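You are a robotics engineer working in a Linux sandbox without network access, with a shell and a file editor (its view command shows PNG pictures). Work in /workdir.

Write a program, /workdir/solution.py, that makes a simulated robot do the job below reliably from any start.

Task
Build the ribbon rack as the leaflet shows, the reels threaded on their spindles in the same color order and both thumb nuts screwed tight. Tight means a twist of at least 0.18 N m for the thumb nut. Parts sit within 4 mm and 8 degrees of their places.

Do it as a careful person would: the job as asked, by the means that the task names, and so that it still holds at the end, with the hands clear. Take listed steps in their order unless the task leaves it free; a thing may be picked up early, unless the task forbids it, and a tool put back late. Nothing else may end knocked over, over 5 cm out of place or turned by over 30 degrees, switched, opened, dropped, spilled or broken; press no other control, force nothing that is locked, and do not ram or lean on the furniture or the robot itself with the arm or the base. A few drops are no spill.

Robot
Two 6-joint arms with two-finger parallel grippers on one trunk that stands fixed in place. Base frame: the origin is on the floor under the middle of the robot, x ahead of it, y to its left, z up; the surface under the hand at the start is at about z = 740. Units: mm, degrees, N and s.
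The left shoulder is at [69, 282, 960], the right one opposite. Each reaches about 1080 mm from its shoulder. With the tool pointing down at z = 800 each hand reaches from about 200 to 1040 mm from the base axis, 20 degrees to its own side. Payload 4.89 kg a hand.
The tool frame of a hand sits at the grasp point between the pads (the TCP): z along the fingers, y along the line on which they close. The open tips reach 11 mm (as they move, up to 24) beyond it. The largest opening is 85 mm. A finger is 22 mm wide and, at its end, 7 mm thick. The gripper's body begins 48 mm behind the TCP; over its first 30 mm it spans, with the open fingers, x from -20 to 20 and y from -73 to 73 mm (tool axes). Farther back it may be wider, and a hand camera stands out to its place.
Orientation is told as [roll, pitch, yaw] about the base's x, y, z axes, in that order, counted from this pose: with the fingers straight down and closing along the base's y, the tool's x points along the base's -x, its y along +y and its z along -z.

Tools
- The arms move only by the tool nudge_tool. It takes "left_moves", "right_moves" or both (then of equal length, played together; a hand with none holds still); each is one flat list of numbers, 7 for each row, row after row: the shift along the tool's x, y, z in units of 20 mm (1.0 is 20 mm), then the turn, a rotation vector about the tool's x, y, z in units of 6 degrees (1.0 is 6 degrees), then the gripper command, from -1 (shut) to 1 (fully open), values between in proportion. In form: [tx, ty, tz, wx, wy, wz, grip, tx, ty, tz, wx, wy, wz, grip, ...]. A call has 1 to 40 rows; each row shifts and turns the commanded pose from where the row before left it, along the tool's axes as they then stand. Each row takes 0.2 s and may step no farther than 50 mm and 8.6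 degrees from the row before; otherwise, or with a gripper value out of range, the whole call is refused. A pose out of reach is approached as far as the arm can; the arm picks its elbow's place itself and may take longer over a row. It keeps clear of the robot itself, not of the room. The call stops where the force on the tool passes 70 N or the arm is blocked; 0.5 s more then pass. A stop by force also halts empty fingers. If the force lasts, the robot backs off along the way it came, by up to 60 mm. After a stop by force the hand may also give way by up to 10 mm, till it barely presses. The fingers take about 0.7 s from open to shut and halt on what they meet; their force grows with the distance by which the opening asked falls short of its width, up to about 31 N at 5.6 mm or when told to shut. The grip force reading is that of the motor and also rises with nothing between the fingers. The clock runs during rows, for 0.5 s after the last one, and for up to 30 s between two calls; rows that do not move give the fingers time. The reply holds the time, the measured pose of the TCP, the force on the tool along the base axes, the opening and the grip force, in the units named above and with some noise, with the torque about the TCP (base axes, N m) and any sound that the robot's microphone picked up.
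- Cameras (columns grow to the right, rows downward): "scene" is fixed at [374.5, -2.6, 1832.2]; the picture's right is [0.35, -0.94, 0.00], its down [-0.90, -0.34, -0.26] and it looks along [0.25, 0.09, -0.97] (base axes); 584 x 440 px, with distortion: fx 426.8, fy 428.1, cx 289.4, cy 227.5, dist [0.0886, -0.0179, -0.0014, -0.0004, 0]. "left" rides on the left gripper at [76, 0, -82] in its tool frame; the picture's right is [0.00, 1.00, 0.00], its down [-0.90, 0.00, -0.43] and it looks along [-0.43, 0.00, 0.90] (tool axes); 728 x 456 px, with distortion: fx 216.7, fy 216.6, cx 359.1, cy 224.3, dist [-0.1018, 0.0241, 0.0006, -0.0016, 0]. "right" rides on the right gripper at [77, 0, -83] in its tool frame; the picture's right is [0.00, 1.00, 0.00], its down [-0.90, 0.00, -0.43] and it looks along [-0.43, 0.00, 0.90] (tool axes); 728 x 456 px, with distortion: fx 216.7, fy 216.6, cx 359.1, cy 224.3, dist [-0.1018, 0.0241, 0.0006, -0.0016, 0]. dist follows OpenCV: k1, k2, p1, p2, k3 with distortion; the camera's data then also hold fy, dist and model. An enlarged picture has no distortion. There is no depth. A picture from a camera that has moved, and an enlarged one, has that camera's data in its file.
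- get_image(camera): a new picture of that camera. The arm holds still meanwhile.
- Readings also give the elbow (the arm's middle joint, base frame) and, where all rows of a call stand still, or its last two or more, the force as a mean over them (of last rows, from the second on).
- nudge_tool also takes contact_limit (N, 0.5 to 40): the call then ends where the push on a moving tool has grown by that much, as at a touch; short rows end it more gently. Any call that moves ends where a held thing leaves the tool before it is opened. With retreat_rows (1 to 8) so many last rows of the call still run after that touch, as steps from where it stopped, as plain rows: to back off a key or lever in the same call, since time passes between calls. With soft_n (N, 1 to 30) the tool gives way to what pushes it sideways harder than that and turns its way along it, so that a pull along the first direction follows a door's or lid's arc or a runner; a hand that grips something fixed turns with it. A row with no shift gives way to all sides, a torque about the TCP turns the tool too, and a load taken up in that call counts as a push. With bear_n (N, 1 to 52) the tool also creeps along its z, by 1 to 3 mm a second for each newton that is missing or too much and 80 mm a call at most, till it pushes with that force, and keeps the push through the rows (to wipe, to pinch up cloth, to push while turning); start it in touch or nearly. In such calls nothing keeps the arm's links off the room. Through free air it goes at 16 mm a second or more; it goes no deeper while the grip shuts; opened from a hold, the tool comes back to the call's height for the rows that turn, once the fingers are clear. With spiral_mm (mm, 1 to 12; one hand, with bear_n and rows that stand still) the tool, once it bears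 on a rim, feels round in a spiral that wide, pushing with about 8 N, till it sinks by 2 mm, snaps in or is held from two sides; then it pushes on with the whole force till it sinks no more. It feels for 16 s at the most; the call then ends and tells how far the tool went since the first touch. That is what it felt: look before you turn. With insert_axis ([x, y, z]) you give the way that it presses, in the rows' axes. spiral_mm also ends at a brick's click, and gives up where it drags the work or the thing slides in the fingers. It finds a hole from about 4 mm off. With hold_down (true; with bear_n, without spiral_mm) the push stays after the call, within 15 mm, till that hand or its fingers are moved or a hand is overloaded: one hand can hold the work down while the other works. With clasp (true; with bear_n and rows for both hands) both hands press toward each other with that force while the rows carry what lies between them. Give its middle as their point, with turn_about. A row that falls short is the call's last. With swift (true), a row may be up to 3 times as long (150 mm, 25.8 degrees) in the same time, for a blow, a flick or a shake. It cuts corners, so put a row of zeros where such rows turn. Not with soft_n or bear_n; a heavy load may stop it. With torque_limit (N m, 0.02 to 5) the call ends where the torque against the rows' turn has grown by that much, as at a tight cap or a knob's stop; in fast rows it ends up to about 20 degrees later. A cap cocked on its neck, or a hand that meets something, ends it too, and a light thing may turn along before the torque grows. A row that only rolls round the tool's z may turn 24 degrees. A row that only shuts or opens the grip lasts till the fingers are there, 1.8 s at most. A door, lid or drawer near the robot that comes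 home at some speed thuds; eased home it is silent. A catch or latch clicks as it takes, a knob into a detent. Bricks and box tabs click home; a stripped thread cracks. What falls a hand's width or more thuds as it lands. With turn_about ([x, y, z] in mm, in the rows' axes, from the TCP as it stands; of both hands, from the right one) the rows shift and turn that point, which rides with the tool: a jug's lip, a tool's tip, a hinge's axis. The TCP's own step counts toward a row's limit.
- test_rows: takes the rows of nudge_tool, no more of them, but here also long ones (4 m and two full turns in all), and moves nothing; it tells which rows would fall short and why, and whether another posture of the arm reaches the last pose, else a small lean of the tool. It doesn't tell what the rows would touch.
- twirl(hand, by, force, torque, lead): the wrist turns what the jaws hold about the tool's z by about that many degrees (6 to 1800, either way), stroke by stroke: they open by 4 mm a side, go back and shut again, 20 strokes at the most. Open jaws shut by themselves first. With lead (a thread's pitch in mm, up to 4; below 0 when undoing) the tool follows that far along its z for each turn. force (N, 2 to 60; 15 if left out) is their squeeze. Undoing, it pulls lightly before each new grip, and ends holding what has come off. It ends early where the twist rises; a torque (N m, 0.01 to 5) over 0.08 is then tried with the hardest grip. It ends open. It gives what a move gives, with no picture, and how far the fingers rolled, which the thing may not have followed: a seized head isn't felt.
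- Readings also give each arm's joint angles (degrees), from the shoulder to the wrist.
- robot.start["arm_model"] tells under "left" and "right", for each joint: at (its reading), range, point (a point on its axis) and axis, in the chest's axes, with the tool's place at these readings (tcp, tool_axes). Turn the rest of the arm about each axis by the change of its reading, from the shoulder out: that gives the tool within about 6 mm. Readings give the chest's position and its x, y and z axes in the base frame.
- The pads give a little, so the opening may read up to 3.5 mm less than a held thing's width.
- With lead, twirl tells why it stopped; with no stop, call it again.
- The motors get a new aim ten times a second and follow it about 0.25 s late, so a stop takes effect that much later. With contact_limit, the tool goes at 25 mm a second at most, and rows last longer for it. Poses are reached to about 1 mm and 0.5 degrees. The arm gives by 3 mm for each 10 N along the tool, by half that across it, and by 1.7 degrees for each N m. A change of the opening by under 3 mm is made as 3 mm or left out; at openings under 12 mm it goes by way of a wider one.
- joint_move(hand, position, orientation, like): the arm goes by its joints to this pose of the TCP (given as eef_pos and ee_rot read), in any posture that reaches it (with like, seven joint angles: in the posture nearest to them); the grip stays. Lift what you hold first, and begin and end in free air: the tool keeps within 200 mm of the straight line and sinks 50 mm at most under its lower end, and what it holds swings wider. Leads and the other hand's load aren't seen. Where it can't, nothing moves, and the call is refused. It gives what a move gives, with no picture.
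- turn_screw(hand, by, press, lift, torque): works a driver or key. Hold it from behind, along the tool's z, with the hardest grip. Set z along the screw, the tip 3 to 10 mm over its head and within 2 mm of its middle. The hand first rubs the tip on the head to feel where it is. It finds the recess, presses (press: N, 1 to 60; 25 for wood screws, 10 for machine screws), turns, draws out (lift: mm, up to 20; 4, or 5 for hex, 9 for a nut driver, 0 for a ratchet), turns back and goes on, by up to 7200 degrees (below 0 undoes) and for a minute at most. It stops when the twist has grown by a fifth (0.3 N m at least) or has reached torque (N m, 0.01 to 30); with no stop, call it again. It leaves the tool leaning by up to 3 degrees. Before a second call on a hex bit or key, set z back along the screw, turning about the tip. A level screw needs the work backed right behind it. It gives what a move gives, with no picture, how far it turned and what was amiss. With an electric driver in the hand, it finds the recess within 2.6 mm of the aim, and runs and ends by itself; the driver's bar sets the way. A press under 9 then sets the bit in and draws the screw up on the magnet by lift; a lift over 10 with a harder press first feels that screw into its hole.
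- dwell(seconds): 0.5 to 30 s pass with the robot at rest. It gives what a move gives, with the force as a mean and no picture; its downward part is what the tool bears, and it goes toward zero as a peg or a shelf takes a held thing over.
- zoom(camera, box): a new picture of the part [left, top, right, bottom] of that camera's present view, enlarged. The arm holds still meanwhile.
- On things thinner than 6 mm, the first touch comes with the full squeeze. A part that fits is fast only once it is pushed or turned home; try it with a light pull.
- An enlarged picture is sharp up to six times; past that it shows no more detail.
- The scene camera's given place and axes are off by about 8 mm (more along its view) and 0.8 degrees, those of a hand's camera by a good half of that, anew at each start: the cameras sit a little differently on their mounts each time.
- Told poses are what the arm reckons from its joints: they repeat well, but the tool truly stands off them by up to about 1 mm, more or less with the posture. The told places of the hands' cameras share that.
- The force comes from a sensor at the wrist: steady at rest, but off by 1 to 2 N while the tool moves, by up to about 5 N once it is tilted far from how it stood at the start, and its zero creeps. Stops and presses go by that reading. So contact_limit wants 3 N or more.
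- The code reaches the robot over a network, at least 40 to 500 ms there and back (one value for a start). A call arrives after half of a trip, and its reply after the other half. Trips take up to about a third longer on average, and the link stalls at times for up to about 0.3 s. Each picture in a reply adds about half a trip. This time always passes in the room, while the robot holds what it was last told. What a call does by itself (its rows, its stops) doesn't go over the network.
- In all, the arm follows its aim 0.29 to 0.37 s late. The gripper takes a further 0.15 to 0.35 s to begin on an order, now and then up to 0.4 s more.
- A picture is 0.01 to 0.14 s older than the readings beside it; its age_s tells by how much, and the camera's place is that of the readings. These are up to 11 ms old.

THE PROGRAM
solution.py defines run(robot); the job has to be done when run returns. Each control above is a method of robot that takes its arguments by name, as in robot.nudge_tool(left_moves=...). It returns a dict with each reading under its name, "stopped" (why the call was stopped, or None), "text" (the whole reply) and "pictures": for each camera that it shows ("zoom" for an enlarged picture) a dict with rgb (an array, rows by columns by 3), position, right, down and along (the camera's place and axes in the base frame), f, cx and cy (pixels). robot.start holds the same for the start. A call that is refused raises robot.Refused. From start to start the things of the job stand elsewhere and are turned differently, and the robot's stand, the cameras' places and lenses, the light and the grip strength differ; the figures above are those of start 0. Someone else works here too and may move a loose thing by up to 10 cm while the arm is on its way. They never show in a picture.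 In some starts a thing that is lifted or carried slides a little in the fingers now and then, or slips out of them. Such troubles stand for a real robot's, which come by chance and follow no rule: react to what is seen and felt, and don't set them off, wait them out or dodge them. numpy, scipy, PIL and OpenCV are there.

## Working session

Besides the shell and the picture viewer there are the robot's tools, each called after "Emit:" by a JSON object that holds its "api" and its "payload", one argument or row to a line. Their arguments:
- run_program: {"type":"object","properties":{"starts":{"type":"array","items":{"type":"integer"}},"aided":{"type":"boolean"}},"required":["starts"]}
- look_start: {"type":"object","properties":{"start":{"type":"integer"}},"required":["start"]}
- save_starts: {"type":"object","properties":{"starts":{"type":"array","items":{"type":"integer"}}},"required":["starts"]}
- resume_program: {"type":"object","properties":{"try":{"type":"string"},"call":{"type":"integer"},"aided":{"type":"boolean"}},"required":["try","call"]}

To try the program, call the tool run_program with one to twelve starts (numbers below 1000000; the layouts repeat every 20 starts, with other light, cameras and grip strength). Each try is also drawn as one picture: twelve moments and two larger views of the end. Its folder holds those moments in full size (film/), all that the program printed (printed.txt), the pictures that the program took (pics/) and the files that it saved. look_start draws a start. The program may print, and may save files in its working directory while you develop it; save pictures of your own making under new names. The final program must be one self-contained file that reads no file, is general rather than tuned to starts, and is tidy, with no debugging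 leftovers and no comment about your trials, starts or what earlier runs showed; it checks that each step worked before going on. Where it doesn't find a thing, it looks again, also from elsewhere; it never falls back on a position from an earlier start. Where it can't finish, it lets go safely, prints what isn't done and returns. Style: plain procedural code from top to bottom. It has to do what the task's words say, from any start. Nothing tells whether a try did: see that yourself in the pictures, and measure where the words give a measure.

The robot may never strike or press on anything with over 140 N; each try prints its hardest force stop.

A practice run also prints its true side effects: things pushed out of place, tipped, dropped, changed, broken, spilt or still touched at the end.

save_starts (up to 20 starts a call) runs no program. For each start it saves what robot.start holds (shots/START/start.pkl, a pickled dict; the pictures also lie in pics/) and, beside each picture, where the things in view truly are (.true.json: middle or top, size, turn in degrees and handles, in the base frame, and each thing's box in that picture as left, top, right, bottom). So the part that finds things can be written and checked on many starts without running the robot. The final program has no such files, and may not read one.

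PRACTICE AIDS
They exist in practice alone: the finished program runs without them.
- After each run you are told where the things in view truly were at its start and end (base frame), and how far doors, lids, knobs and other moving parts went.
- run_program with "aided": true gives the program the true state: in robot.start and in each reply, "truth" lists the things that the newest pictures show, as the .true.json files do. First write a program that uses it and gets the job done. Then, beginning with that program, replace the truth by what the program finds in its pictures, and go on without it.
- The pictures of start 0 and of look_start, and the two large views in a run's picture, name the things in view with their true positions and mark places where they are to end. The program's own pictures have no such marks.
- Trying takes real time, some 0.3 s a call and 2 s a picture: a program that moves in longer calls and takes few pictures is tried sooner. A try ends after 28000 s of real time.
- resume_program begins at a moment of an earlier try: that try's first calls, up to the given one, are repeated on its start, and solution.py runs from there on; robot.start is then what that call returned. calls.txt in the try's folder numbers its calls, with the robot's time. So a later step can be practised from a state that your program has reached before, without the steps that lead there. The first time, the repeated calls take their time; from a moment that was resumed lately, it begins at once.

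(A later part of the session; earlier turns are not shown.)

```bash
cd /workdir && cat src/50_survey.py
```

```text
# ---------------------------------------------------------------- finding the things

def viewpoint(hand, point, away, yaw=0.0, pitch=0.0, slant=10.0):
    """A pose to look at the point from; it leans toward the shoulder or off the wall as far as the arm needs."""
    pose = looking_at(point, away, yaw, pitch, slant)
    outward = unit((np.asarray(point) - world["shoulder"][hand]) * [1, 1, 0])
    for lean in range(0, 50, 4):
        for way in (outward, (0, -1, 0), unit(outward - (0, 1, 0))):
            leaned = frame(point, lean * np.cross(way, (0, 0, 1))) @ inverse(frame(point)) @ pose
            if reachable(hand, leaned):
                return leaned
    raise Setback(f"the {hand} hand cannot look at {np.round(point)}")


def park(hand):
    """Takes the hand out of the other one's way."""
    goal = hand_pose((430, SIGN[hand] * 390, world["mat"] + 240))
    if distance(world["aim"][hand], goal) > 5:
        travel(hand, goal, world["mat"] + 170)


def spot_base():
    """The rough pose of the base, from the first pictures or else from new ones."""
    views = list(world["lens"].values())
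    for place in (None, (650, 100), (650, -150), (500, 0), (800, 0), (650, 350), (650, -400)):
        if place:
            hand = "left" if place[1] >= 0 else "right"
            park(OTHER[hand])
            travel(hand, viewpoint(hand, (*place, world["mat"]), 400), world["mat"] + 240)
            views = [take_picture(hand)]
        yaws = np.arange(-180, 180, 2) if place else np.arange(-20, 21, 2)
        found = [hit for view in views for hit in search(
            view, SHAPES["base"], np.eye(4), world["mat"] + 22, view["tool"][:2, 3] + (80, 0), 400, yaws)]
        score, pose = max(found, key=lambda hit: hit[0], default=(0, None))
        if score > (0.5 if place else 0.58):
            return pose
    raise Setback("the base is nowhere to be seen")


def calibrate(hand, base):
    """Finds how the hand's camera truly sits, from views of the base. Returns the base's pose."""
    shape = SHAPES["base"]
    corners = [a for a, b in shape["lines"][:4]]
    world["correction"][hand] = np.eye(4)
    views, seen = [], []
    for away, yaw, pitch in ((330, 0, 8), (230, 0, -22), (240, -80, 20), (225, 0, 12), (240, 80, 20), (235, 80, -15)):
        travel(hand, viewpoint(hand, base[:3, 3], away, SIGN[hand] * yaw, pitch), base[2, 3] + 120)
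        view = close_up(hand, apply(base, corners), 20)
        hits = search(view, shape, np.eye(4), base[2, 3], base[:2, 3], 180, yaw_of(base) + np.arange(-4, 5))
        if hits:
            pose, share = fit([view], shape, hits[0][1], (4, 4, 8, 0.5, 0.5, 1), 8)
            pose, share = fit([view], shape, pose, (2, 2, 2, 0.5, 0.5, 0.5), 3)
            if share > 0.7:
                views.append(view)
                seen.append(pose)
    if len(views) < 5:
        raise Setback(f"the {hand} camera did not see the base well")

    def arrange(q):
        pose = base @ frame(q[6:9], (0, 0, q[9]))
        return [(view, shape, view["pose"] @ inverse(view["pose"] @ frame(q[:3], q[3:6])) @ pose) for view in views]

    def misfit(q):
        return np.ravel([apply(entry[2], corners) - apply(fitted, corners) for entry, fitted in zip(arrange(q), seen)])

    rough = least_squares(misfit, np.zeros(10)).x
    fine, hits = solve(lambda q: arrange(rough + q), [2, 2, 3, 0.4, 0.4, 0.4, 2, 2, 2, 0.5], 3)
    if np.concatenate(hits).mean() < 0.8:
        raise Setback(f"the views of the {hand} camera do not agree")
    q = rough + fine
    world["correction"][hand] = frame(q[:3], q[3:6])
    return base @ frame(q[6:9], (0, 0, q[9]))


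def gap_to(shape, pose, points):
    """The distance from the nearest of the points to the shape's solids (below zero inside)."""
    points = apply(inverse(pose), points)
    beyond = [np.maximum(low - points, points - high) for low, high in shape["boxes"]]
    for axis, centre, radius, half in shape["rods"]:
        offset = points - centre
        beyond.append(np.stack([np.linalg.norm(np.delete(offset, axis, 1), axis=1) - radius,
                                np.abs(offset[:, axis]) - half], 1))
    return min((np.linalg.norm(np.maximum(b, 0), axis=1) + np.minimum(b.max(1), 0)).min() for b in beyond)


def core_points(shape):
    """A few points well inside the shape's solids."""
    points = [low + k * (high - low) for low, high in shape["boxes"] for k in (0.3, 0.5, 0.7)]
    for axis, centre, radius, half in shape["rods"]:
        size = np.where(np.arange(3) == axis, half, radius)
        points += [centre + 0.6 * size * way for way in np.vstack([np.eye(3), -np.eye(3)])]
    return np.array(points)


def hull_points(shape):
    """The corners of boxes round the shape's solids."""
    boxes = list(shape["boxes"])
    for axis, centre, radius, half in shape["rods"] + [(*ring, 0) for ring in shape["rings"]]:
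        size = np.where(np.arange(3) == axis, half, radius)
        boxes.append((centre - size, centre + size))
    return np.array([np.where(corner, low, high) for low, high in boxes for corner in np.ndindex(2, 2, 2)])


def rack_parts():
    """Shapes and poses of the base and of what is built onto it."""
    return [piece for kind, place, reels in [("base", np.eye(4), {}), *world["built"].values()]
            for piece in pieces(kind, world["base"] @ place, reels)]


def pieces(kind, pose, reels):
    """Shapes and poses of a part and of the reels (colour: the x of its middle) that hang on it."""
    return [(SHAPES[kind], pose)] + [(SHAPES["reel"], shift(z=-1.5) @ pose @ shift(x + 11) @ spin(y=90))
                                     for x in reels.values()]


def held_parts(*hands):
    """Shapes and poses of what these hands hold."""
    return [piece for hand, part in world["held"].items() if part and hand in hands
            for piece in pieces(part["kind"], read_pose(hand) @ part["grip"], part["reels"])]


def ribbon_misfit(view, pose):
    """How far a reel's ring is from each ribbon colour, with its own white as the measure."""
    white, ring = colour_at(view, pose, circle(10.5)), colour_at(view, pose, circle(20))
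    if white is None or ring is None:
        return None
    share = np.log((ring + 2) / (white + 2))
    errors = {name: share - np.log(colour) for name, colour in RIBBONS.items()}
    return {name: np.linalg.norm(error - 0.7 * error.mean()) for name, error in errors.items()}


def tint(view, colour):
    """How much redder than green, and greener than blue, a colour is than the mat."""
    return -np.diff(np.log(colour + 5) - world["mat colour"][view["hand"]], axis=-1)


def looks_like(kind, view, pose):
    """Whether the colours at this pose suit such a part."""
    along = np.linspace(-1, 1, 9)[:, None] * [1, 0, 0]
    body = core_points(SHAPES[kind])
    probes = {"reel": (circle(10.5), circle(20)), "nut": (circle(8), circle(0.8)),
              "spindle": (np.vstack([30 * along + (50, 0, 0), 30 * along - (50, 0, 0)]), 10 * along)}
    first, second = (colour_at(view, pose, points) for points in probes.get(kind, (body, body)))
    if first is None or second is None:
        return False
    red, yellow = tint(view, first)
    if kind == "reel":
        return pose[2, 2] < 0.5 or first.min() > 1.1 * second.min()
    if kind == "nut":
        return red + yellow > 0.7 or (pose[2, 2] > 0.5 and first.sum() > 1.1 * second.sum())
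    if kind == "spindle":
        return first[1] > 1.15 * second[1] and tint(view, second).sum() > 0.25
    if kind == "keeper":
        return red > 0.1 and red > 0.7 * yellow
    return red + yellow > (0.55 if kind == "hoop" else 0.15)


def over_mat(view, points):
    """The share of these points under which the view shows the mat's colour."""
    colours = sample(view, project(view, points * [1, 1, 0] + [0, 0, world["mat"]])[None])[0]
    return np.mean(tint(view, colours).sum(1) < 0.15)


def in_own_axes(attitude, spread):
    """Turns a spread along some axes into one along the axes of a thing that has this attitude among them."""
    return np.sqrt(np.square(np.reshape(spread, (2, 3))) @ attitude[:3, :3] ** 2).ravel()


def settle(view, shape, pose, blockers):
    """Fits a shape that rests on the mat, on the table beside it or on something else, level or leaning."""
    hull = apply(pose, hull_points(shape)) - pose[:3, 3]
    on_mat = over_mat(view, pose[:3, 3] + hull + 9 * unit(hull * [1, 1, 0])) > 0.8
    sight = unit(pose[:3, 3] - view["pose"][:3, 3])
    trials = [(0, LEVEL, 0)] + [(8, LEVEL, 0.02), (4, LEANING, 0.07)] * (not on_mat)
    best = (0, None, 0, None)
    for sink, spread, doubt in trials + [(-3, LEANING, 0.1), (-12, LEANING, 0.1)]:
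        if best[0] < (0.86 if sink > 0 or view["f"] > 300 else 0.7) - doubt:
            spread = in_own_axes(spin(z=-yaw_of(pose)) @ pose, spread)
            fitted, share = fit([view], shape, frame(sight * sink / -sight[2]) @ pose, spread, 4, blockers)
            best = max(best, (share - doubt, fitted, share, spread), key=lambda trial: trial[0])
    return best[1:]


def detect(view, kind, centre, size, stances=3):
    """The things of this kind that the view shows within the square around the centre, the surest first."""
    shape, found = SHAPES[kind], []
    rack = rack_parts()
    for stance, height, band, yaws in STANCES[kind][:stances]:
        count = 1 if band < 2 else int(np.ceil(size / 60))
        steps = (2 * np.arange(count) + 1 - count) * size / count
        hits = [hit for x in steps for y in steps for hit in search(
            view, shape, stance, world["mat"] + height, centre[:2] + (x, y), size / count + 30 * (count > 1), yaws, band)]
        hits = [(score, pose) for score, pose in sorted(hits, key=lambda hit: -hit[0])
                if score > 0.4 and looks_like(kind, view, pose)
                and all(gap_to(*part, apply(pose, core_points(shape))) > -2 for part in rack)]
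        for score, pose in hits[:8 if kind == "reel" and band < 2 else 4]:
            pose, share, spread = settle(view, shape, pose, rack)
            if share > 0.5:
                slant = np.hypot(*unit(pose[:3, 3] - view["pose"][:3, 3])[:2])
                found.append({"kind": kind, "pose": pose, "spread": spread, "share": share,
                              "score": (score + 2 * share) / 3 - 0.1 * slant,
                              "misfit": ribbon_misfit(view, pose) if kind == "reel" and band < 2 else None})
    return sorted(found, key=lambda thing: -thing["score"])


def overlap(thing, other):
    return any(gap_to(SHAPES[a["kind"]], a["pose"], apply(b["pose"], core_points(SHAPES[b["kind"]]))) < 2
               for a, b in ((thing, other), (other, thing)))


def remember(found):
    """Adds things to those that lie about; of two in one place, the surer one stays."""
    kept = []
    for thing in sorted(world["things"] + found, key=lambda thing: -thing["score"] - 0.1 * (thing["kind"] == "reel")):
        if thing["score"] > 0.5 and not any(overlap(thing, other) for other in kept):
            kept.append(thing)
    world["things"] = kept


def survey(hand, spots, kinds, stances=3):
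    """Looks down on these spots (in the base's frame) for things of these kinds."""
    for spot in spots:
        point = world["base"][:3, 3] + (*spot, -22)
        make_room(hand, point)
        travel(hand, viewpoint(hand, point, 320, 0, 10), world["mat"] + 150)
        view = take_picture(hand)
        remember([thing for kind in kinds for thing in detect(view, kind, view["pose"][:2, 3] + (30, 0), 250, stances)])


def make_room(hand, point):
    """Sends the other hand aside if it is near the point."""
    other = OTHER[hand]
    pose = world["aim"][other]
    short = 290 - SIGN[other] * (pose[1, 3] - point[1])
    if short > 0 and not world["held"][other]:
        park(other)
        pose = world["aim"][other]
        short = 290 - SIGN[other] * (pose[1, 3] - point[1])
    if short > 0:
        move(other, shift(y=SIGN[other] * short) @ pose, step=30)


def nearer_hand(point):
    return "left" if point[1] > world["base"][1, 3] - 60 else "right"


def on_rim(thing):
    return thing["kind"] in ("reel", "nut") and thing["pose"][2, 2] < 0.6


def likeliest(kind, colour):
    """The thing that most likely is the part asked for, or None."""
    things = [thing for thing in world["things"] if thing["kind"] == kind]
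    if colour:
        lying = [thing for thing in things if thing["misfit"]]
        wanted = [name for name in RIBBONS if name not in world["threaded"]]
        costs = np.array([[thing["misfit"][name] - thing["score"] for name in wanted] for thing in lying])
        pairs = zip(*linear_sum_assignment(costs.reshape(len(lying), len(wanted))))
        things = [lying[i] for i, j in pairs if wanted[j] == colour and lying[i]["misfit"][colour]
                  < min(lying[i]["misfit"][name] for name in wanted) + 0.15] or list(filter(on_rim, things))
    return max(things, key=lambda thing: thing["score"], default=None)


def forget(thing):
    world["things"] = [other for other in world["things"] if other is not thing]


def examine(hand, thing):
    """A close look at a thing. Returns the thing as it is now and the view, or None if it is not there."""
    kind = thing["kind"]
    hull = apply(thing["pose"], hull_points(SHAPES[kind]))
    point, size = np.append(hull.mean(0)[:2], hull[:, 2].max()), np.ptp(hull, axis=0).max()
    make_room(hand, point)
    yaw = arm_state(hand, hand_pose(point))[0]
    travel(hand, viewpoint(hand, point, 130 + 0.5 * size, yaw, 12, 5), world["mat"] + 135)
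    view = close_up(hand, hull, 14)
    forget(thing)
    found = [other for other in detect(view, kind, point, 25 + 0.5 * size)
             if distance(other["pose"], thing["pose"]) < 20 and other["share"] > 0.7]
    if not found:
        remember(detect(take_picture(hand), kind, point, 150))
        return None
    world["things"] = [other for other in world["things"] if not overlap(other, found[0])] + found[:1]
    return found[0], view


def room_at(points, spared):
    """The distance from these points to the nearest thing but the spared one."""
    parts = [(SHAPES[thing["kind"]], thing["pose"]) for thing in world["things"]
             if thing is not spared and thing["score"] > 0.65] + world["holders"] + rack_parts()
    return min([gap_to(*part, points) for part in parts if np.linalg.norm(part[1][:3, 3] - points[0]) < 300], default=99)


def tip_over(hand, thing):
    """Lays a reel or a nut that stands on its rim down on its face, toward the side with more room."""
    hull = hull_points(SHAPES[thing["kind"]])
    radius, middle = hull[:, 0].max(), apply(thing["pose"], hull.mean(0))
    ways = [s * unit(thing["pose"][:3, 2] * [1, 1, 0]) for s in (1, -1)]
    way = max(ways, key=lambda way: min(room_at(middle + np.outer([1.5 * radius, -25], way), thing), 25)
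              - 0.1 * abs(middle[0] + 30 * way[0] - world["base"][0, 3]))
    poses = [hand_pose(middle + (0, 0, 0.6 * radius + tip_depth(0)), yaw_of(thing["pose"]) + yaw) for yaw in (0, 180)]
    pose = min(poses, key=lambda pose: wrist_roll(hand, pose))
    before = frame(-(0.3 * radius + 15) * way) @ pose
    world["opening"][hand] = 0
    travel(hand, shift(z=25) @ before, world["mat"] + 135)
    if not feel(hand, before, 5):
        feel(hand, frame(0.4 * radius * way) @ pose, 8)
    move(hand, shift(z=60) @ world["aim"][hand], step=20)
    world["opening"][hand] = 85
    thing["pose"] = frame(np.append((middle + 1.4 * radius * way)[:2], world["mat"] + np.ptp(hull[:, 2])))


def locate(kind, colour=None, choose_hand=nearer_hand):
    """Finds a part and looks at it closely. Returns the hand that looked, the thing and the view."""
    rounds = list(SEARCH_ROUNDS)
    for _ in range(20):
        thing = likeliest(kind, colour)
        if thing:
            hand = choose_hand(thing["pose"][:3, 3])
            seen = examine(hand, thing)
            if seen and on_rim(seen[0]):
                tip_over(hand, seen[0])
            elif seen and (not colour or likeliest(kind, colour) is seen[0]):
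                return (hand, *seen)
        elif rounds:
            for spot in rounds.pop(0):
                hand = "right" if world["held"]["left"] else nearer_hand(world["base"][:3, 3] + (*spot, 0))
                survey(hand, [spot], [kind])
        else:
            break
    raise Setback(f"no {colour + ' ' if colour else ''}{kind} was found")


def find_base(hand, yaw=0.0):
    """Measures the base anew, from above, with whatever the hand holds."""
    shape = SHAPES["base"]
    corners = [a for a, b in shape["lines"][:4]]
    for attempt in range(3):
        base = world["base"]
        point = apply(base, (-10, 0, 0))
        make_room(hand, point)
        pose = viewpoint(hand, point, 265, yaw_of(base) + yaw, 0, 2 if world["held"][hand] else 10)
        travel(hand, pose, world["mat"] + 185, step=30 if world["held"][hand] else 45)
        view = close_up(hand, apply(base, corners), 12)
        blockers = rack_parts()[1:] + held_parts(hand)
        base, share = fit([view], shape, base, (2, 2, 0.7, 0, 0, 0.7), 5, blockers)
        if share > 0.72:
            world["base"] = base
            return view
        hits = search(take_picture(hand), shape, np.eye(4), base[2, 3], base[:2, 3], 290,
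                      yaw_of(base) + np.arange(-60, 61, 2))
        if hits:
            world["base"] = hits[0][1]
    raise Setback("the base cannot be made out")
```

```bash
cd /workdir && cat src/60_handling.py
```

```text
# ---------------------------------------------------------------- picking and placing

def gripper_points(gap):
    """Points on the outside of the gripper and its camera."""
    camera = make_shape([((55, -24, -115), (102, 24, -68))])
    tips = [(x, s * (gap / 2 + y), tip_depth(gap)) for x in (-5, 0, 5) for y in (0, 7.5) for s in (-1, 1)]
    return np.vstack([hull_points(gripper_shape(gap)), hull_points(camera), tips])


def grip_pose(kind, roll, yaw, pitch, end=1):
    """The tool's pose in the frame of a part that it grips."""
    width, _, (x, y, z) = GRIPS[kind][roll]
    return frame((end * x, y, z), (roll, 0, 0)) @ hand_pose((0, 0, 0), yaw, pitch) @ shift(z=-tip_depth(width))


def gets_to(hand, places, grip):
    """Whether the hand can bring a part in this grip to one of the places, if there are any."""
    return not places or any(reachable(hand, place @ grip, shift(z=50) @ place @ grip) for place in places)


def choose_grip(hand, thing, view, grips, opening):
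    """Of the grips (cost, pose in the thing's frame), a handy one with room for the fingers."""
    options = []
    for cost, grip in grips:
        pose = thing["pose"] @ grip
        if reachable(hand, pose, shift(z=60) @ pose):
            points = apply(pose, gripper_points(opening))
            cost += wrist_roll(hand, pose) / 60 - min(room_at(points, thing), 8)
            if points[:, 2].min() < world["mat"] + 1:
                cost += 8 * over_mat(view, points[points[:, 2] < world["mat"] + 4])
            options.append((cost, grip))
    if not options:
        raise Setback(f"the {thing['kind']} is out of the {hand} hand's reach")
    return min(options, key=lambda option: option[0])[1]


def grasp(hand, thing, roll, grip):
    """Shuts the fingers on a thing, and checks that they hold it."""
    width, opening, _ = GRIPS[thing["kind"]][roll]
    set_opening(hand, 0)
    if not max(width - 4.5, 1.5) < read_gap(hand) < width + 2.5:
        set_opening(hand, opening)
        raise Setback(f"the fingers missed the {thing['kind']}")
    world["held"][hand] = dict(thing, roll=roll, grip=inverse(grip), gap=read_gap(hand), reels={})


def pick(hand, thing, view, grips, roll=0):
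    """Takes the thing that the view shows, and lifts it."""
    kind, shape = thing["kind"], SHAPES[thing["kind"]]
    opening = GRIPS[kind][roll][1]
    grip = choose_grip(hand, thing, view, grips, opening)
    up = (thing["pose"] @ spin(x=roll))[:3, 2]
    hull = apply(thing["pose"], hull_points(shape))
    depth = (hull @ up).max() - apply(thing["pose"], GRIPS[kind][roll][2]) @ up
    world["opening"][hand] = min(opening + 20, 85)
    travel(hand, frame((depth + 24) * up) @ thing["pose"] @ grip, world["mat"] + 135)
    near = close_up(hand, hull, 6)
    blockers = rack_parts() + world["holders"]
    pose, _ = fit([view, near], shape, thing["pose"], thing["spread"], 4, blockers)
    if fit([near], shape, pose, (0.2, 0.2, 0.2, 0, 0, 0), 1.5, blockers)[1] < 0.5:
        raise Setback(f"the {kind} is no longer where it was")
    floor = min(world["mat"], apply(pose, hull_points(shape))[:, 2].min())
    sunk = floor + 0.8 - apply(pose @ grip, gripper_points(GRIPS[kind][roll][0]))[:, 2].min()
    grip = inverse(pose) @ shift(z=max(sunk, 0)) @ pose @ grip
    goal = world["aim"][hand] @ inverse(near["tool"]) @ pose @ grip
    world["opening"][hand] = opening
    move(hand, frame((depth + 8) * up) @ goal)
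    short = feel(hand, goal, 6)
    if short > max(0.3 * depth, 2.5):
        raise Setback(f"the fingers met something on the way to the {kind}")
    if short:
        move(hand, shift(z=1.2) @ world["aim"][hand])
    grasp(hand, dict(thing, pose=pose), roll, inverse(pose) @ read_pose(hand))
    forget(thing)
    if kind in HOLDERS and roll == 0 and pose[2, 3] > world["mat"] + 13:
        world["holders"].append((HOLDERS[kind], pose))
    move(hand, shift(z=30) @ world["aim"][hand], step=12)


def fit_held(views, part, pose, spread, reach, blockers):
    """Fits a held part, and the reels that may slide along it. Returns share, pose, reels and their shares."""
    free = np.flatnonzero(SHAPES[part["kind"]]["free"])

    def unpack(q):
        six = np.zeros(6)
        six[free] = q[:len(free)]
        reels = {colour: x + slid for (colour, x), slid in zip(part["reels"].items(), q[len(free):])}
        return pose @ frame(six[:3], six[3:]), reels

    q, hits = solve(lambda q: [(view, *piece) for view in views for piece in pieces(part["kind"], *unpack(q))],
                    [*spread[free]] + [1.5] * len(part["reels"]), reach, blockers)
    count = 1 + len(part["reels"])
    shares = {colour: np.concatenate(hits[k::count] + [[0.6]]).mean() for k, colour in enumerate(part["reels"], 1)}
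    return (np.concatenate(hits).mean(), *unpack(q), shares)


def measure_held(hand, both=False):
    """Finds how the held part sits in the fingers now, with one camera or both. Returns the part's pose."""
    part = world["held"][hand]
    hull = np.vstack([apply(pose, hull_points(shape)) for shape, pose in held_parts(hand)])
    views = [close_up(camera, hull, 8) for camera in (hand, OTHER[hand])[:1 + both]]
    tool = views[0]["tool"]
    fits = []
    for reach, wide in ((3, 1), (9, 3)):
        play = (2 * wide, 0.5, 2 * wide, 3 if part["kind"] == "hoop" else 0.5, 3.5 * wide, 0.5)
        fits.append(fit_held(views, part, tool @ part["grip"], in_own_axes(part["grip"], play), reach,
                             views[0]["blockers"] + held_parts(OTHER[hand])))
        if fits[-1][0] > 0.8:
            break
    share, pose, reels, part["seen"] = max(fits, key=lambda result: result[0])
    if share < 0.55:
        raise Setback(f"the {part['kind']} cannot be made out in the fingers")
    part.update(grip=inverse(tool) @ pose, found=reels)
    return pose


def line_up(hand, target, tolerance, both=False):
    """Brings the held part to the target pose, by what the cameras show. Returns the pose that it has then."""
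    part = world["held"][hand]
    hull = hull_points(SHAPES[part["kind"]])
    move(hand, target @ inverse(part["grip"]), step=20, turn=7)
    for attempt in range(4):
        pose = measure_held(hand, both)
        error = apply(target, hull) - apply(pose, hull)
        if attempt == 3 or np.all(np.abs(error) < tolerance):
            return pose
        goal = target @ inverse(pose) @ world["aim"][hand]
        move(hand, shift(z=3) @ goal, goal, step=10)


def lower(hand, pose, seat, limit=5.0):
    """Lowers the held part from its pose till it rests. Returns how far over the seat it came to rest."""
    start = read_pose(hand)[2, 3]
    drop = pose[2, 3] - seat[2, 3]
    feel(hand, shift(z=-drop - 2.5) @ world["aim"][hand], limit, 1.3)
    return drop - (start - read_pose(hand)[2, 3])


def let_go(hand, rise=45.0):
    """Opens the fingers round the held part and draws them straight back."""
    part, world["held"][hand] = world["held"][hand], None
    set_opening(hand, GRIPS[part["kind"]][part["roll"]][1])
    move(hand, world["aim"][hand] @ shift(z=-rise), step=15)


def insert(hand, seat, hover, tolerance=(0.6, 0.5, 1.5)):
    """Lowers the held part into its seat from so high above it, and tries again where it catches."""
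    for attempt in range(3):
        pose = line_up(hand, shift(z=hover) @ seat, tolerance)
        high = lower(hand, pose, seat)
        if high < 2:
            return
        move(hand, shift(z=hover - high + 2) @ world["aim"][hand], step=10)
    raise Setback(f"the {world['held'][hand]['kind']} does not go home")


def carry(hand, target):
    """Carries the held part over the rack to above the target."""
    part = world["held"][hand]
    hang = read_pose(hand)[2, 3] - min(apply(pose, hull_points(shape))[:, 2].min() for shape, pose in held_parts(hand))
    make_room(hand, target[:3, 3])
    travel(hand, target @ inverse(part["grip"]), world["mat"] + 112 + max(hang, 25), step=30)


def facing(hand, place, turns):
    """Of a place's equal attitudes (turns), the one that suits the hand with the part as it is held."""
    grip = inverse(world["held"][hand]["grip"])
    options = [place @ turn for turn in turns if gets_to(hand, [place @ turn], grip)]
    if not options:
        raise Setback(f"the {hand} hand does not reach the place")
    return min(options, key=lambda pose: wrist_roll(hand, pose @ grip))
```

```bash
cd /workdir && cat src/70_steps.py src/90_run.py src/dbg.py; cat build.sh lg.sh ed.py
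```

```text
# ---------------------------------------------------------------- the leaflet's steps

EITHER_WAY = (np.eye(4), spin(z=180))


def bar_grips(hand, kind, roll, places):
    """Grips across a long part that let the hand bring it to its place, the upright ones at the least cost."""
    grips = [(abs(pitch) / 3, grip_pose(kind, roll, yaw, pitch, end))
             for yaw in (0, 180) for pitch in (0, -8, 8, -16, 16, -24, 24) for end in (1, -1)[:1 + (roll == -90)]]
    return [(cost, grip) for cost, grip in grips if roll or gets_to(hand, places, grip)]


def hand_over(giver, places):
    """Passes a long part to the other hand, which grips it a quarter turn nearer to its top."""
    taker, part = OTHER[giver], world["held"][giver]
    roll = -90 if part["roll"] == 180 else 0
    options = []
    for yaw in range(0, 360, 20):
        pose = frame(world["base"][:3, 3] + (-120, 0, 175), (0, 0, yaw)) @ spin(x=45 - roll)
        for cost, grip in bar_grips(taker, part["kind"], roll, places):
            tools = {giver: pose @ inverse(part["grip"]), taker: pose @ grip}
            if all(reachable(hand, tool) and SIGN[hand] * tool[1, 2] < -0.45 for hand, tool in tools.items()):
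                cost += sum(wrist_roll(hand, tool) / 60 + 4 * SIGN[hand] * tool[1, 2] for hand, tool in tools.items())
                options.append((cost, pose, grip))
    if not options:
        raise Setback(f"the {part['kind']} cannot be passed to the {taker} hand")
    _, pose, grip = min(options, key=lambda option: option[0])
    carry(giver, pose)
    world["opening"][taker] = GRIPS[part["kind"]][roll][1] + 8
    travel(taker, pose @ grip @ shift(z=-85), world["mat"] + 200, step=30)
    goal = line_up(giver, pose, 4, both=True) @ grip
    world["way out"][taker] = goal @ shift(z=-75)
    move(taker, goal @ shift(z=-60), step=15)
    if feel(taker, goal, 6) > 3:
        raise Setback(f"the {taker} hand does not get round the {part['kind']}")
    grasp(taker, part, roll, grip)
    del world["way out"][taker]
    let_go(giver, 90)
    park(giver)
    return taker


def fetch_bar(kind, place):
    """Has a hand hold a long part by its top, in a way that lets it reach the place. Returns the hand."""
    places = [world["base"] @ place @ turn for turn in EITHER_WAY]
    hand = next((hand for hand in HANDS if world["held"][hand]), None)
    if not hand:
        hand, thing, view = locate(kind)
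        if thing["pose"][2, 1] < -0.7:
            thing["pose"] = thing["pose"] @ spin(z=180)
        roll = min(GRIPS[kind], key=lambda roll: -(thing["pose"] @ spin(x=roll))[2, 2])
        pick(hand, thing, view, bar_grips(hand, kind, roll, places), roll)
    while world["held"][hand]["roll"]:
        hand = hand_over(hand, places)
    return hand


def check_part(hand, name, spread):
    """Looks at a part in the rack from two sides, and notes how it sits. Returns its pose in the base's frame."""
    kind, place, reels = world["built"].pop(name)
    pose = world["base"] @ place
    part = {"kind": kind, "reels": reels}
    hull = np.vstack([apply(where, hull_points(shape)) for shape, where in pieces(kind, pose, reels)])
    outward = np.sign(place[1, 3]) if abs(place[1, 3]) > 20 else 0
    views = []
    for pitch, across in ((5, 50 * outward), (-20, -25 * outward)):
        point = pose[:3, 3] + across * world["base"][:3, 1]
        look = viewpoint(hand, point, 175, yaw_of(world["base"]), pitch, 0 if world["held"][hand] else 8)
        travel(hand, look, world["mat"] + 145, step=30)
        views.append(close_up(hand, hull, 8))
    share, pose, reels, _ = fit_held(views, part, pose, np.array(spread), 4, rack_parts() + held_parts(hand))
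    world["built"][name] = (kind, inverse(world["base"]) @ pose if share > 0.6 else place, reels)
    if share < 0.6:
        raise Setback(f"the {name} is not seen in its place")
    return world["built"][name][1]


def fit_side(side):
    place = SIDE_PLACES[side]
    hand = fetch_bar("side", place)
    find_base(hand)
    seat = facing(hand, world["base"] @ place, EITHER_WAY)
    carry(hand, shift(z=36) @ seat)
    insert(hand, seat, 22)
    let_go(hand, 60)
    world["built"][f"{side} side"] = ("side", place, {})
    check_part(hand, f"{side} side", (1, 0.6, 2, 1, 1, 0.5))


def square_up(part):
    """Turns a round part's frame so that its x lies along the fingers' pads."""
    part["grip"] = part["grip"] @ spin(z=yaw_of(inverse(part["grip"]) @ spin(y=180)))


def thread_reel(colour, end, outer):
    """Threads a reel onto this end (1 or -1) of the spindle in the left hand."""
    spindle = world["held"]["left"]
    if not world["held"]["right"]:
        _, thing, view = locate("reel", colour, lambda point: "right")
        pick("right", thing, view, [((15 - pitch) / 8, grip_pose("reel", 0, yaw, pitch))
                                    for yaw in range(0, 360, 15) for pitch in (15, 7, 0, -10)])
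        square_up(world["held"]["right"])
    reel = world["held"]["right"]
    pitch = np.degrees(np.arcsin(-inverse(reel["grip"])[0, 2]))
    station = frame(world["base"][:3, 3] + (-110, 50, 173 - 4 * pitch), (0, 0, 60))
    level = station @ spin(z=0 if end < 0 else 180)
    outward = spin(y=-90)
    lookout = station @ outward @ shift(50 - 1.5 * pitch, -85, 155) @ inverse(reel["grip"])
    travel("right", lookout, lookout[2, 3] - 30, step=35)
    axis = line_up("left", level, 3, both=True) @ inverse(level) @ station @ outward
    move("right", axis @ shift(z=125) @ inverse(reel["grip"]), step=20)
    now = measure_held("right")
    bias = world["aim"]["right"] @ reel["grip"] @ inverse(now)
    goals = [bias @ axis @ shift(z=z) @ inverse(reel["grip"]) for z in (113, 95, 63 if outer else 43, 55)]
    world["way out"]["right"] = goals[0]
    move("right", goals[0], step=10)
    if feel("right", goals[1], 6, 2) or feel("right", goals[2], 7, 4) > 1.5:
        raise Setback(f"the {colour} reel does not go onto the spindle")
    if outer and feel("right", goals[3], 4, 1.3) > 5.5:
        raise Setback(f"the {colour} reel does not go home")
    world["held"]["right"] = None
    world["threaded"].append(colour)
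    spindle["reels"] = {name: x if x * end < 0 else end * 25 for name, x in spindle["reels"].items()}
    spindle["reels"][colour] = end * (47 if outer else 32)
    set_opening("right", 72)
    move("right", axis @ shift(z=125) @ inverse(reel["grip"]), lookout, step=25)
    del world["way out"]["right"]
    measure_held("left", both=True)
    move("right", hand_pose(lookout[:3, 3] + (0, -60, 0)))


def fit_spindle(row):
    left_outer, left_inner, right_inner, right_outer = COLOUR_ORDER[row]
    if not world["held"]["left"]:
        _, thing, view = locate("spindle", None, lambda point: "left")
        pick("left", thing, view, [(0, grip_pose("spindle", 0, yaw, 0)) for yaw in (0, 180)])
        square_up(world["held"]["left"])
        carry("left", frame(world["base"][:3, 3] + (-110, 250, 113)))
    for colour, end, outer in ((left_inner, 1, False), (left_outer, 1, True),
                               (right_inner, -1, False), (right_outer, -1, True)):
        if colour not in world["threaded"]:
            thread_reel(colour, end, outer)
    find_base("left", 90)
    spindle = world["held"]["left"]
    left, right = (apply(world["base"] @ world["built"][f"{side} side"][1], SPINDLE_SEATS[row]) for side in HANDS)
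    place = frame((left + right) / 2, (0, 0, np.degrees(np.arctan2(*(left - right)[1::-1]))))
    seat = next((place @ spin(x=lean) for lean in range(0, -40, -4)
                 if gets_to("left", [shift(z=12) @ place @ spin(x=lean)], inverse(spindle["grip"]))), place)
    carry("left", shift(z=62) @ seat)
    insert("left", seat, 54, (0.7, 0.9, 2.5))
    let_go("left", 70)
    world["built"][f"{row} spindle"] = ("spindle", inverse(world["base"]) @ place, spindle["reels"])
    check_part("left", f"{row} spindle", (1.5, 1, 2, 0, 1, 0.5))


def fit_keeper(side):
    hand = fetch_bar("keeper", SIDE_PLACES[side] @ KEEPER_PLACE)
    find_base(hand)
    place = check_part(hand, f"{side} side", (1, 0.6, 1, 1, 0.5, 0.5)) @ KEEPER_PLACE
    seat = facing(hand, world["base"] @ place, EITHER_WAY)
    carry(hand, shift(z=32) @ seat)
    insert(hand, seat, 23)
    let_go(hand)
    world["built"][f"{side} keeper"] = ("keeper", place, {})
    check_part(hand, f"{side} keeper", (1, 1, 2, 2, 2, 1))


def fit_nut(side):
    stud = hand_pose(apply(world["base"] @ SIDE_PLACES[side] @ NUT_PLACE, (0, 0, 60)))

    def nut_hand(point):
        return min(HANDS, key=lambda hand: max(stretch(hand, pose) for pose in (stud, hand_pose(point))))

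    hand = next((hand for hand in HANDS if world["held"][hand]), None)
    if not hand:
        hand, thing, view = locate("nut", None, nut_hand)
        pick(hand, thing, view, [(0, grip_pose("nut", 0, yaw, 0)) for yaw in range(0, 360, 15)])
        square_up(world["held"][hand])
    find_base(hand)
    place = check_part(hand, f"{side} keeper", (1, 0.6, 1, 1, 0.5, 0.5)) @ inverse(KEEPER_PLACE) @ NUT_PLACE
    seat = frame((world["base"] @ place)[:3, 3])
    carry(hand, shift(z=26) @ seat)
    pose = line_up(hand, shift(z=15) @ seat, (0.4, 0.4, 1.5))
    high = lower(hand, pose, shift(z=6) @ seat, 3)
    world["held"][hand] = None
    for _ in range(4):
        reply = command("twirl", hand=hand, by=1800, torque=0.25, lead=1.0)
        if "twist" in reply["text"]:
            break
    world["aim"][hand] = read_pose(hand)
    world["opening"][hand] = read_gap(hand)
    move(hand, shift(z=45) @ world["aim"][hand], step=15)
    world["built"][f"{side} nut"] = ("nut", place, {})
    check_part(hand, f"{side} nut", (1, 1, 3, 2, 2, 0))


def fit_hoop():
    hand = fetch_bar("hoop", HOOP_PLACE)
    find_base(hand)
    seat = facing(hand, world["base"] @ HOOP_PLACE, EITHER_WAY)
    carry(hand, shift(z=34) @ seat)
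    insert(hand, seat, 22)
    let_go(hand)
    world["built"]["hoop"] = ("hoop", HOOP_PLACE, {})
    check_part(hand, "hoop", (1, 1, 3, 3, 2, 1))


def prepare():
    """Finds the base, calibrates both cameras on it and surveys the table."""
    base = spot_base()
    world["fence"] = base[1, 3] - ELBOW_ROOM
    for hand in ("right", "left"):
        park(OTHER[hand])
        world["base"] = base = calibrate(hand, base)
        world["mat"] = base[2, 3] - 22
        colour = colour_at(take_picture(hand), base, np.vstack([circle(150, -22), circle(135, -22)]))
        world["mat colour"][hand] = np.log(colour + 5)
        spots = [spot for spot in SEARCH_ROUNDS[0] if (spot[1] > 0) == (hand == "left")]
        survey(hand, spots[::-1] if hand == "right" else spots, STANCES, stances=1)


def back_off():
    """Takes both hands up, clear of the things."""
    for hand in ("right", "left"):
        world["aim"][hand] = read_pose(hand)
        if not world["held"][hand]:
            set_opening(hand, max(read_gap(hand), 30))
        if hand in world["way out"]:
            move(hand, world["way out"].pop(hand), step=10)
        if world["aim"][hand][2, 3] < world["mat"] + 130:
            move(hand, at_height(hand, world["aim"][hand], world["mat"] + 135), step=15)


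def run(robot):
    begin(robot)
    world.update({"mat": 748.0, "mat colour": {}, "things": [], "holders": [], "built": {}, "threaded": [],
                  "held": {hand: None for hand in HANDS}, "way out": {}})
    steps = [(prepare,), (fit_side, "right"), (fit_side, "left"), (fit_spindle, "back"), (fit_spindle, "front"),
             (fit_keeper, "right"), (fit_keeper, "left"), (fit_nut, "right"), (fit_nut, "left"), (fit_hoop,)]
    steps = resume(steps)
    for step, *arguments in steps:
        checkpoint(step, arguments)
        for attempt in range(5):
            try:
                step(*arguments)
                break
            except Setback as setback:
                log("SETBACK", setback)
                back_off()
        else:
            return
    for hand in HANDS:
        park(hand)

# ======== debug wrappers (development only)
import pickle, sys, time, traceback
np.set_printoptions(precision=2,suppress=True,linewidth=200)
LOG=open('log.txt','w'); META=[]; NC=[0]; T0=time.time()
def log(*a):
    print(f"[{NC[0]} {world.get('reading',{}).get('t',0):.0f}s]",*a,file=LOG); LOG.flush()
def P6(T): return np.r_[T[:3,3],turn_of(T)]
_command=command
def command(name,**k):
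    NC[0]+=1
    r=_command(name,**k)
    if name not in('zoom','get_image'):
        extra=[l for l in r['text'].split('\n') if not l.startswith(('t:','left_','right_','chest','left joints','right joints'))]
        h=k.get('hand') or ('left' if 'left_moves' in k else 'right')
        opts={a:b for a,b in k.items() if not a.endswith('_moves')}
        if (extra or r.get('stopped') or opts) and h+'_eef_pos' in r: log('  call',name,h,opts,r[h+'_eef_pos'],'F',r[h+'_ft_force'],'M',r[h+'_moment'],'gap',r[h+'_finger_gap'],'|',' / '.join(extra).replace('the force on the tool changed by as much as was asked','touch').replace('; the commanded pose is now the measured one','')[:400])
    return r
_make_view=make_view
def make_view(hand,picture):
    v=_make_view(hand,picture); v['n']=NC[0]
    META.append(('view',NC[0],{k:x for k,x in v.items() if k not in('image','blockers')},read_gap(hand)))
    return v
_fit=fit
def fit(views,shape,pose,*a,**k):
    P,s=_fit(views,shape,pose,*a,**k)
    name=[n for n,x in SHAPES.items() if x is shape]
    META.append(('fit',[v['n'] for v in views],name[0] if name else shape,pose,P,s,a))
    return P,s
_run=run
def run(robot):
    try: _run(robot)
    except Exception:
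        log(traceback.format_exc()); print(traceback.format_exc()[-600:])
    finally:
        log('real time',time.time()-T0); checkpoint(run,'end')
        pickle.dump(META,open('meta.pkl','wb'))
        pickle.dump({k:v for k,v in world.items() if k not in('robot','lens','reading')},open('world.pkl','wb'))
RESUME=None; STOP=None
def resume(steps):
    a=0
    if RESUME:
        d,a=RESUME; w=pickle.load(open(f'/workdir/{d}/ck{a}.pkl','rb')); NC[0]=w.pop('NC'); world.update(w)
        world.setdefault('fence',world['base'][1,3]-ELBOW_ROOM)
        if 'reading' not in w: command('dwell',seconds=0.5)
    CK[0]=a
    return steps[a:STOP]
CK=[0]
_begin=begin
def begin(robot):
    if RESUME: world['robot']=robot
    else: _begin(robot)
def checkpoint(step,args):
    log('=== step',CK[0],step.__name__,args)
    pickle.dump(dict({k:v for k,v in world.items() if k not in('robot','reading')},NC=NC[0],reading={k:v for k,v in world['reading'].items() if k!='pictures'},lens={h:dict(v,image=v['image'][:,:,:0]) for h,v in world['lens'].items()}),open(f'ck{CK[0]}.pkl','wb')); CK[0]+=1
def wrap(name,fmt):
    f=globals()[name]
    def g(*a,**k):
        r=f(*a,**k); log(name,*fmt(r,*a)); return r
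    g.__name__=name; globals()[name]=g
_play=play
def play(hand,poses,**k):
    r=_play(hand,poses,**k)
    if r=='it fell short': log('SHORT',hand,len(poses),P6(poses[-1]@spin(y=180)),P6(read_pose(hand)@spin(y=180)),world['reading'][hand+'_joint angles'])
    return r
_fit_held=fit_held
def fit_held(views,part,pose,*a):
    r=_fit_held(views,part,pose,*a)
    META.append(('fit',[v['n'] for v in views],part['kind'],pose,r[1],r[0],a[:2],r[2]))
    return r
def lastshare(): return round(float([m for m in META if m[0]=='fit'][-1][5]),2)
def th(t): return f"{t['kind']}{'/'+min(t['misfit'],key=t['misfit'].get) if t.get('misfit') else ''}@{t['pose'][0,3]:.0f},{t['pose'][1,3]:.0f},{t['pose'][2,3]:.0f} t{np.degrees(np.arccos(min(1,t['pose'][2,2]))):.0f} {t['score']:.2f}"
wrap('calibrate',lambda r,h,b:(h,P6(world['correction'][h]),P6(r)))
wrap('prepare',lambda r:([th(t) for t in world['things']]))
wrap('examine',lambda r,h,t:(h,th(t),'->',r and (th(r[0]),round(float(r[0]['share']),2),*terr(t['kind'],r[0]['pose']))))
wrap('pick',lambda r,h,t,*a:(h,th(t),P6(t['pose']),'gap',read_gap(h),'share',lastshare()))
wrap('measure_held',lambda r,h,*a:(h,world['held'][h]['kind'],P6(spin(y=180)@world['held'][h]['grip']),lastshare(),*terr(world['held'][h]['kind'],r),*[f"{c[:3]}{x:.1f}/{world['held'][h]['seen'][c]:.1f}" for c,x in world['held'][h]['found'].items()]))
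wrap('line_up',lambda r,h,t,*a:(h,'err',r[:3,3]-t[:3,3],turn_of(r@inverse(t))))
wrap('lower',lambda r,*a:('high',round(r,2)))
wrap('find_base',lambda r,*a:(P6(world['base']),lastshare()))
wrap('check_part',lambda r,h,k,*a:(k,P6(r),lastshare(),*terr(k.split()[-1],world['base']@r),*[f'{x:.1f}' for x in world['built'][k][2].values()]))

TRUTH={}; NAMES={'base':'rack base','side':'slotted side','spindle':'spindle','reel':'ribbon reel','keeper':'keeper strip','nut':'thumb nut','hoop':'guide hoop'}
MID={'base':(0,0,-11),'side':(0,0,-26.5),'spindle':(0,0,0),'reel':(0,0,-11),'keeper':(0,0,-7.75),'nut':(0,0,-7),'hoop':(0,0,-23.5)}
_command2=command
def command(name,**k):
    r=_command2(name,**k)
    if r.get('truth') is not None and r.get('pictures'): TRUTH['now']=r['truth']; META.append(('truth',NC[0],r['truth']))
    return r
def terr(kind,pose):
    t=TRUTH.get('now') or []
    if isinstance(t,dict): t=t.get('things') or [x for v in t.values() for x in (v['things'] if isinstance(v,dict) else v)]
    c=[apply(pose,MID[kind])-x['centre'] for x in t if x['name']==NAMES[kind]]
    return ('TE',str(min(c,key=np.linalg.norm).round(1))) if c else ()
#!/bin/bash
# build.sh ["extra python line"]: development build with debug wrappers, e.g. "RESUME=('runs/x',3);STOP=4"
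cd /workdir; cat src/[0-8]*.py src/90_run.py src/dbg.py > solution.py; echo "$1" >> solution.py; python3 -m py_compile solution.py
#!/bin/bash
# lg.sh [dir] [width]: log of a run
d=${1:-$(ls -td /workdir/runs/* | head -1)}; grep -v "^  \|^Trace\|^$" $d/log.txt | sed 's/  */ /g; s/\[ /[/g; s/ \]/]/g; s/np.float[36][24]//g; s/call nudge_tool//; s/contact_limit/lim/' | cut -c1-${2:-200}
def sub(f,a,b):
    f='/workdir/src/'+f; s=open(f).read(); assert s.count(a)>=1,(f,a); open(f,'w').write(s.replace(a,b,1))
def cut(f,a,b,new):
    """replace from marker a up to (not incl.) marker b"""
    f='/workdir/src/'+f; s=open(f).read(); i=s.index(a); j=s.index(b,i+1) if b else len(s); open(f,'w').write(s[:i]+new+s[j:])
```

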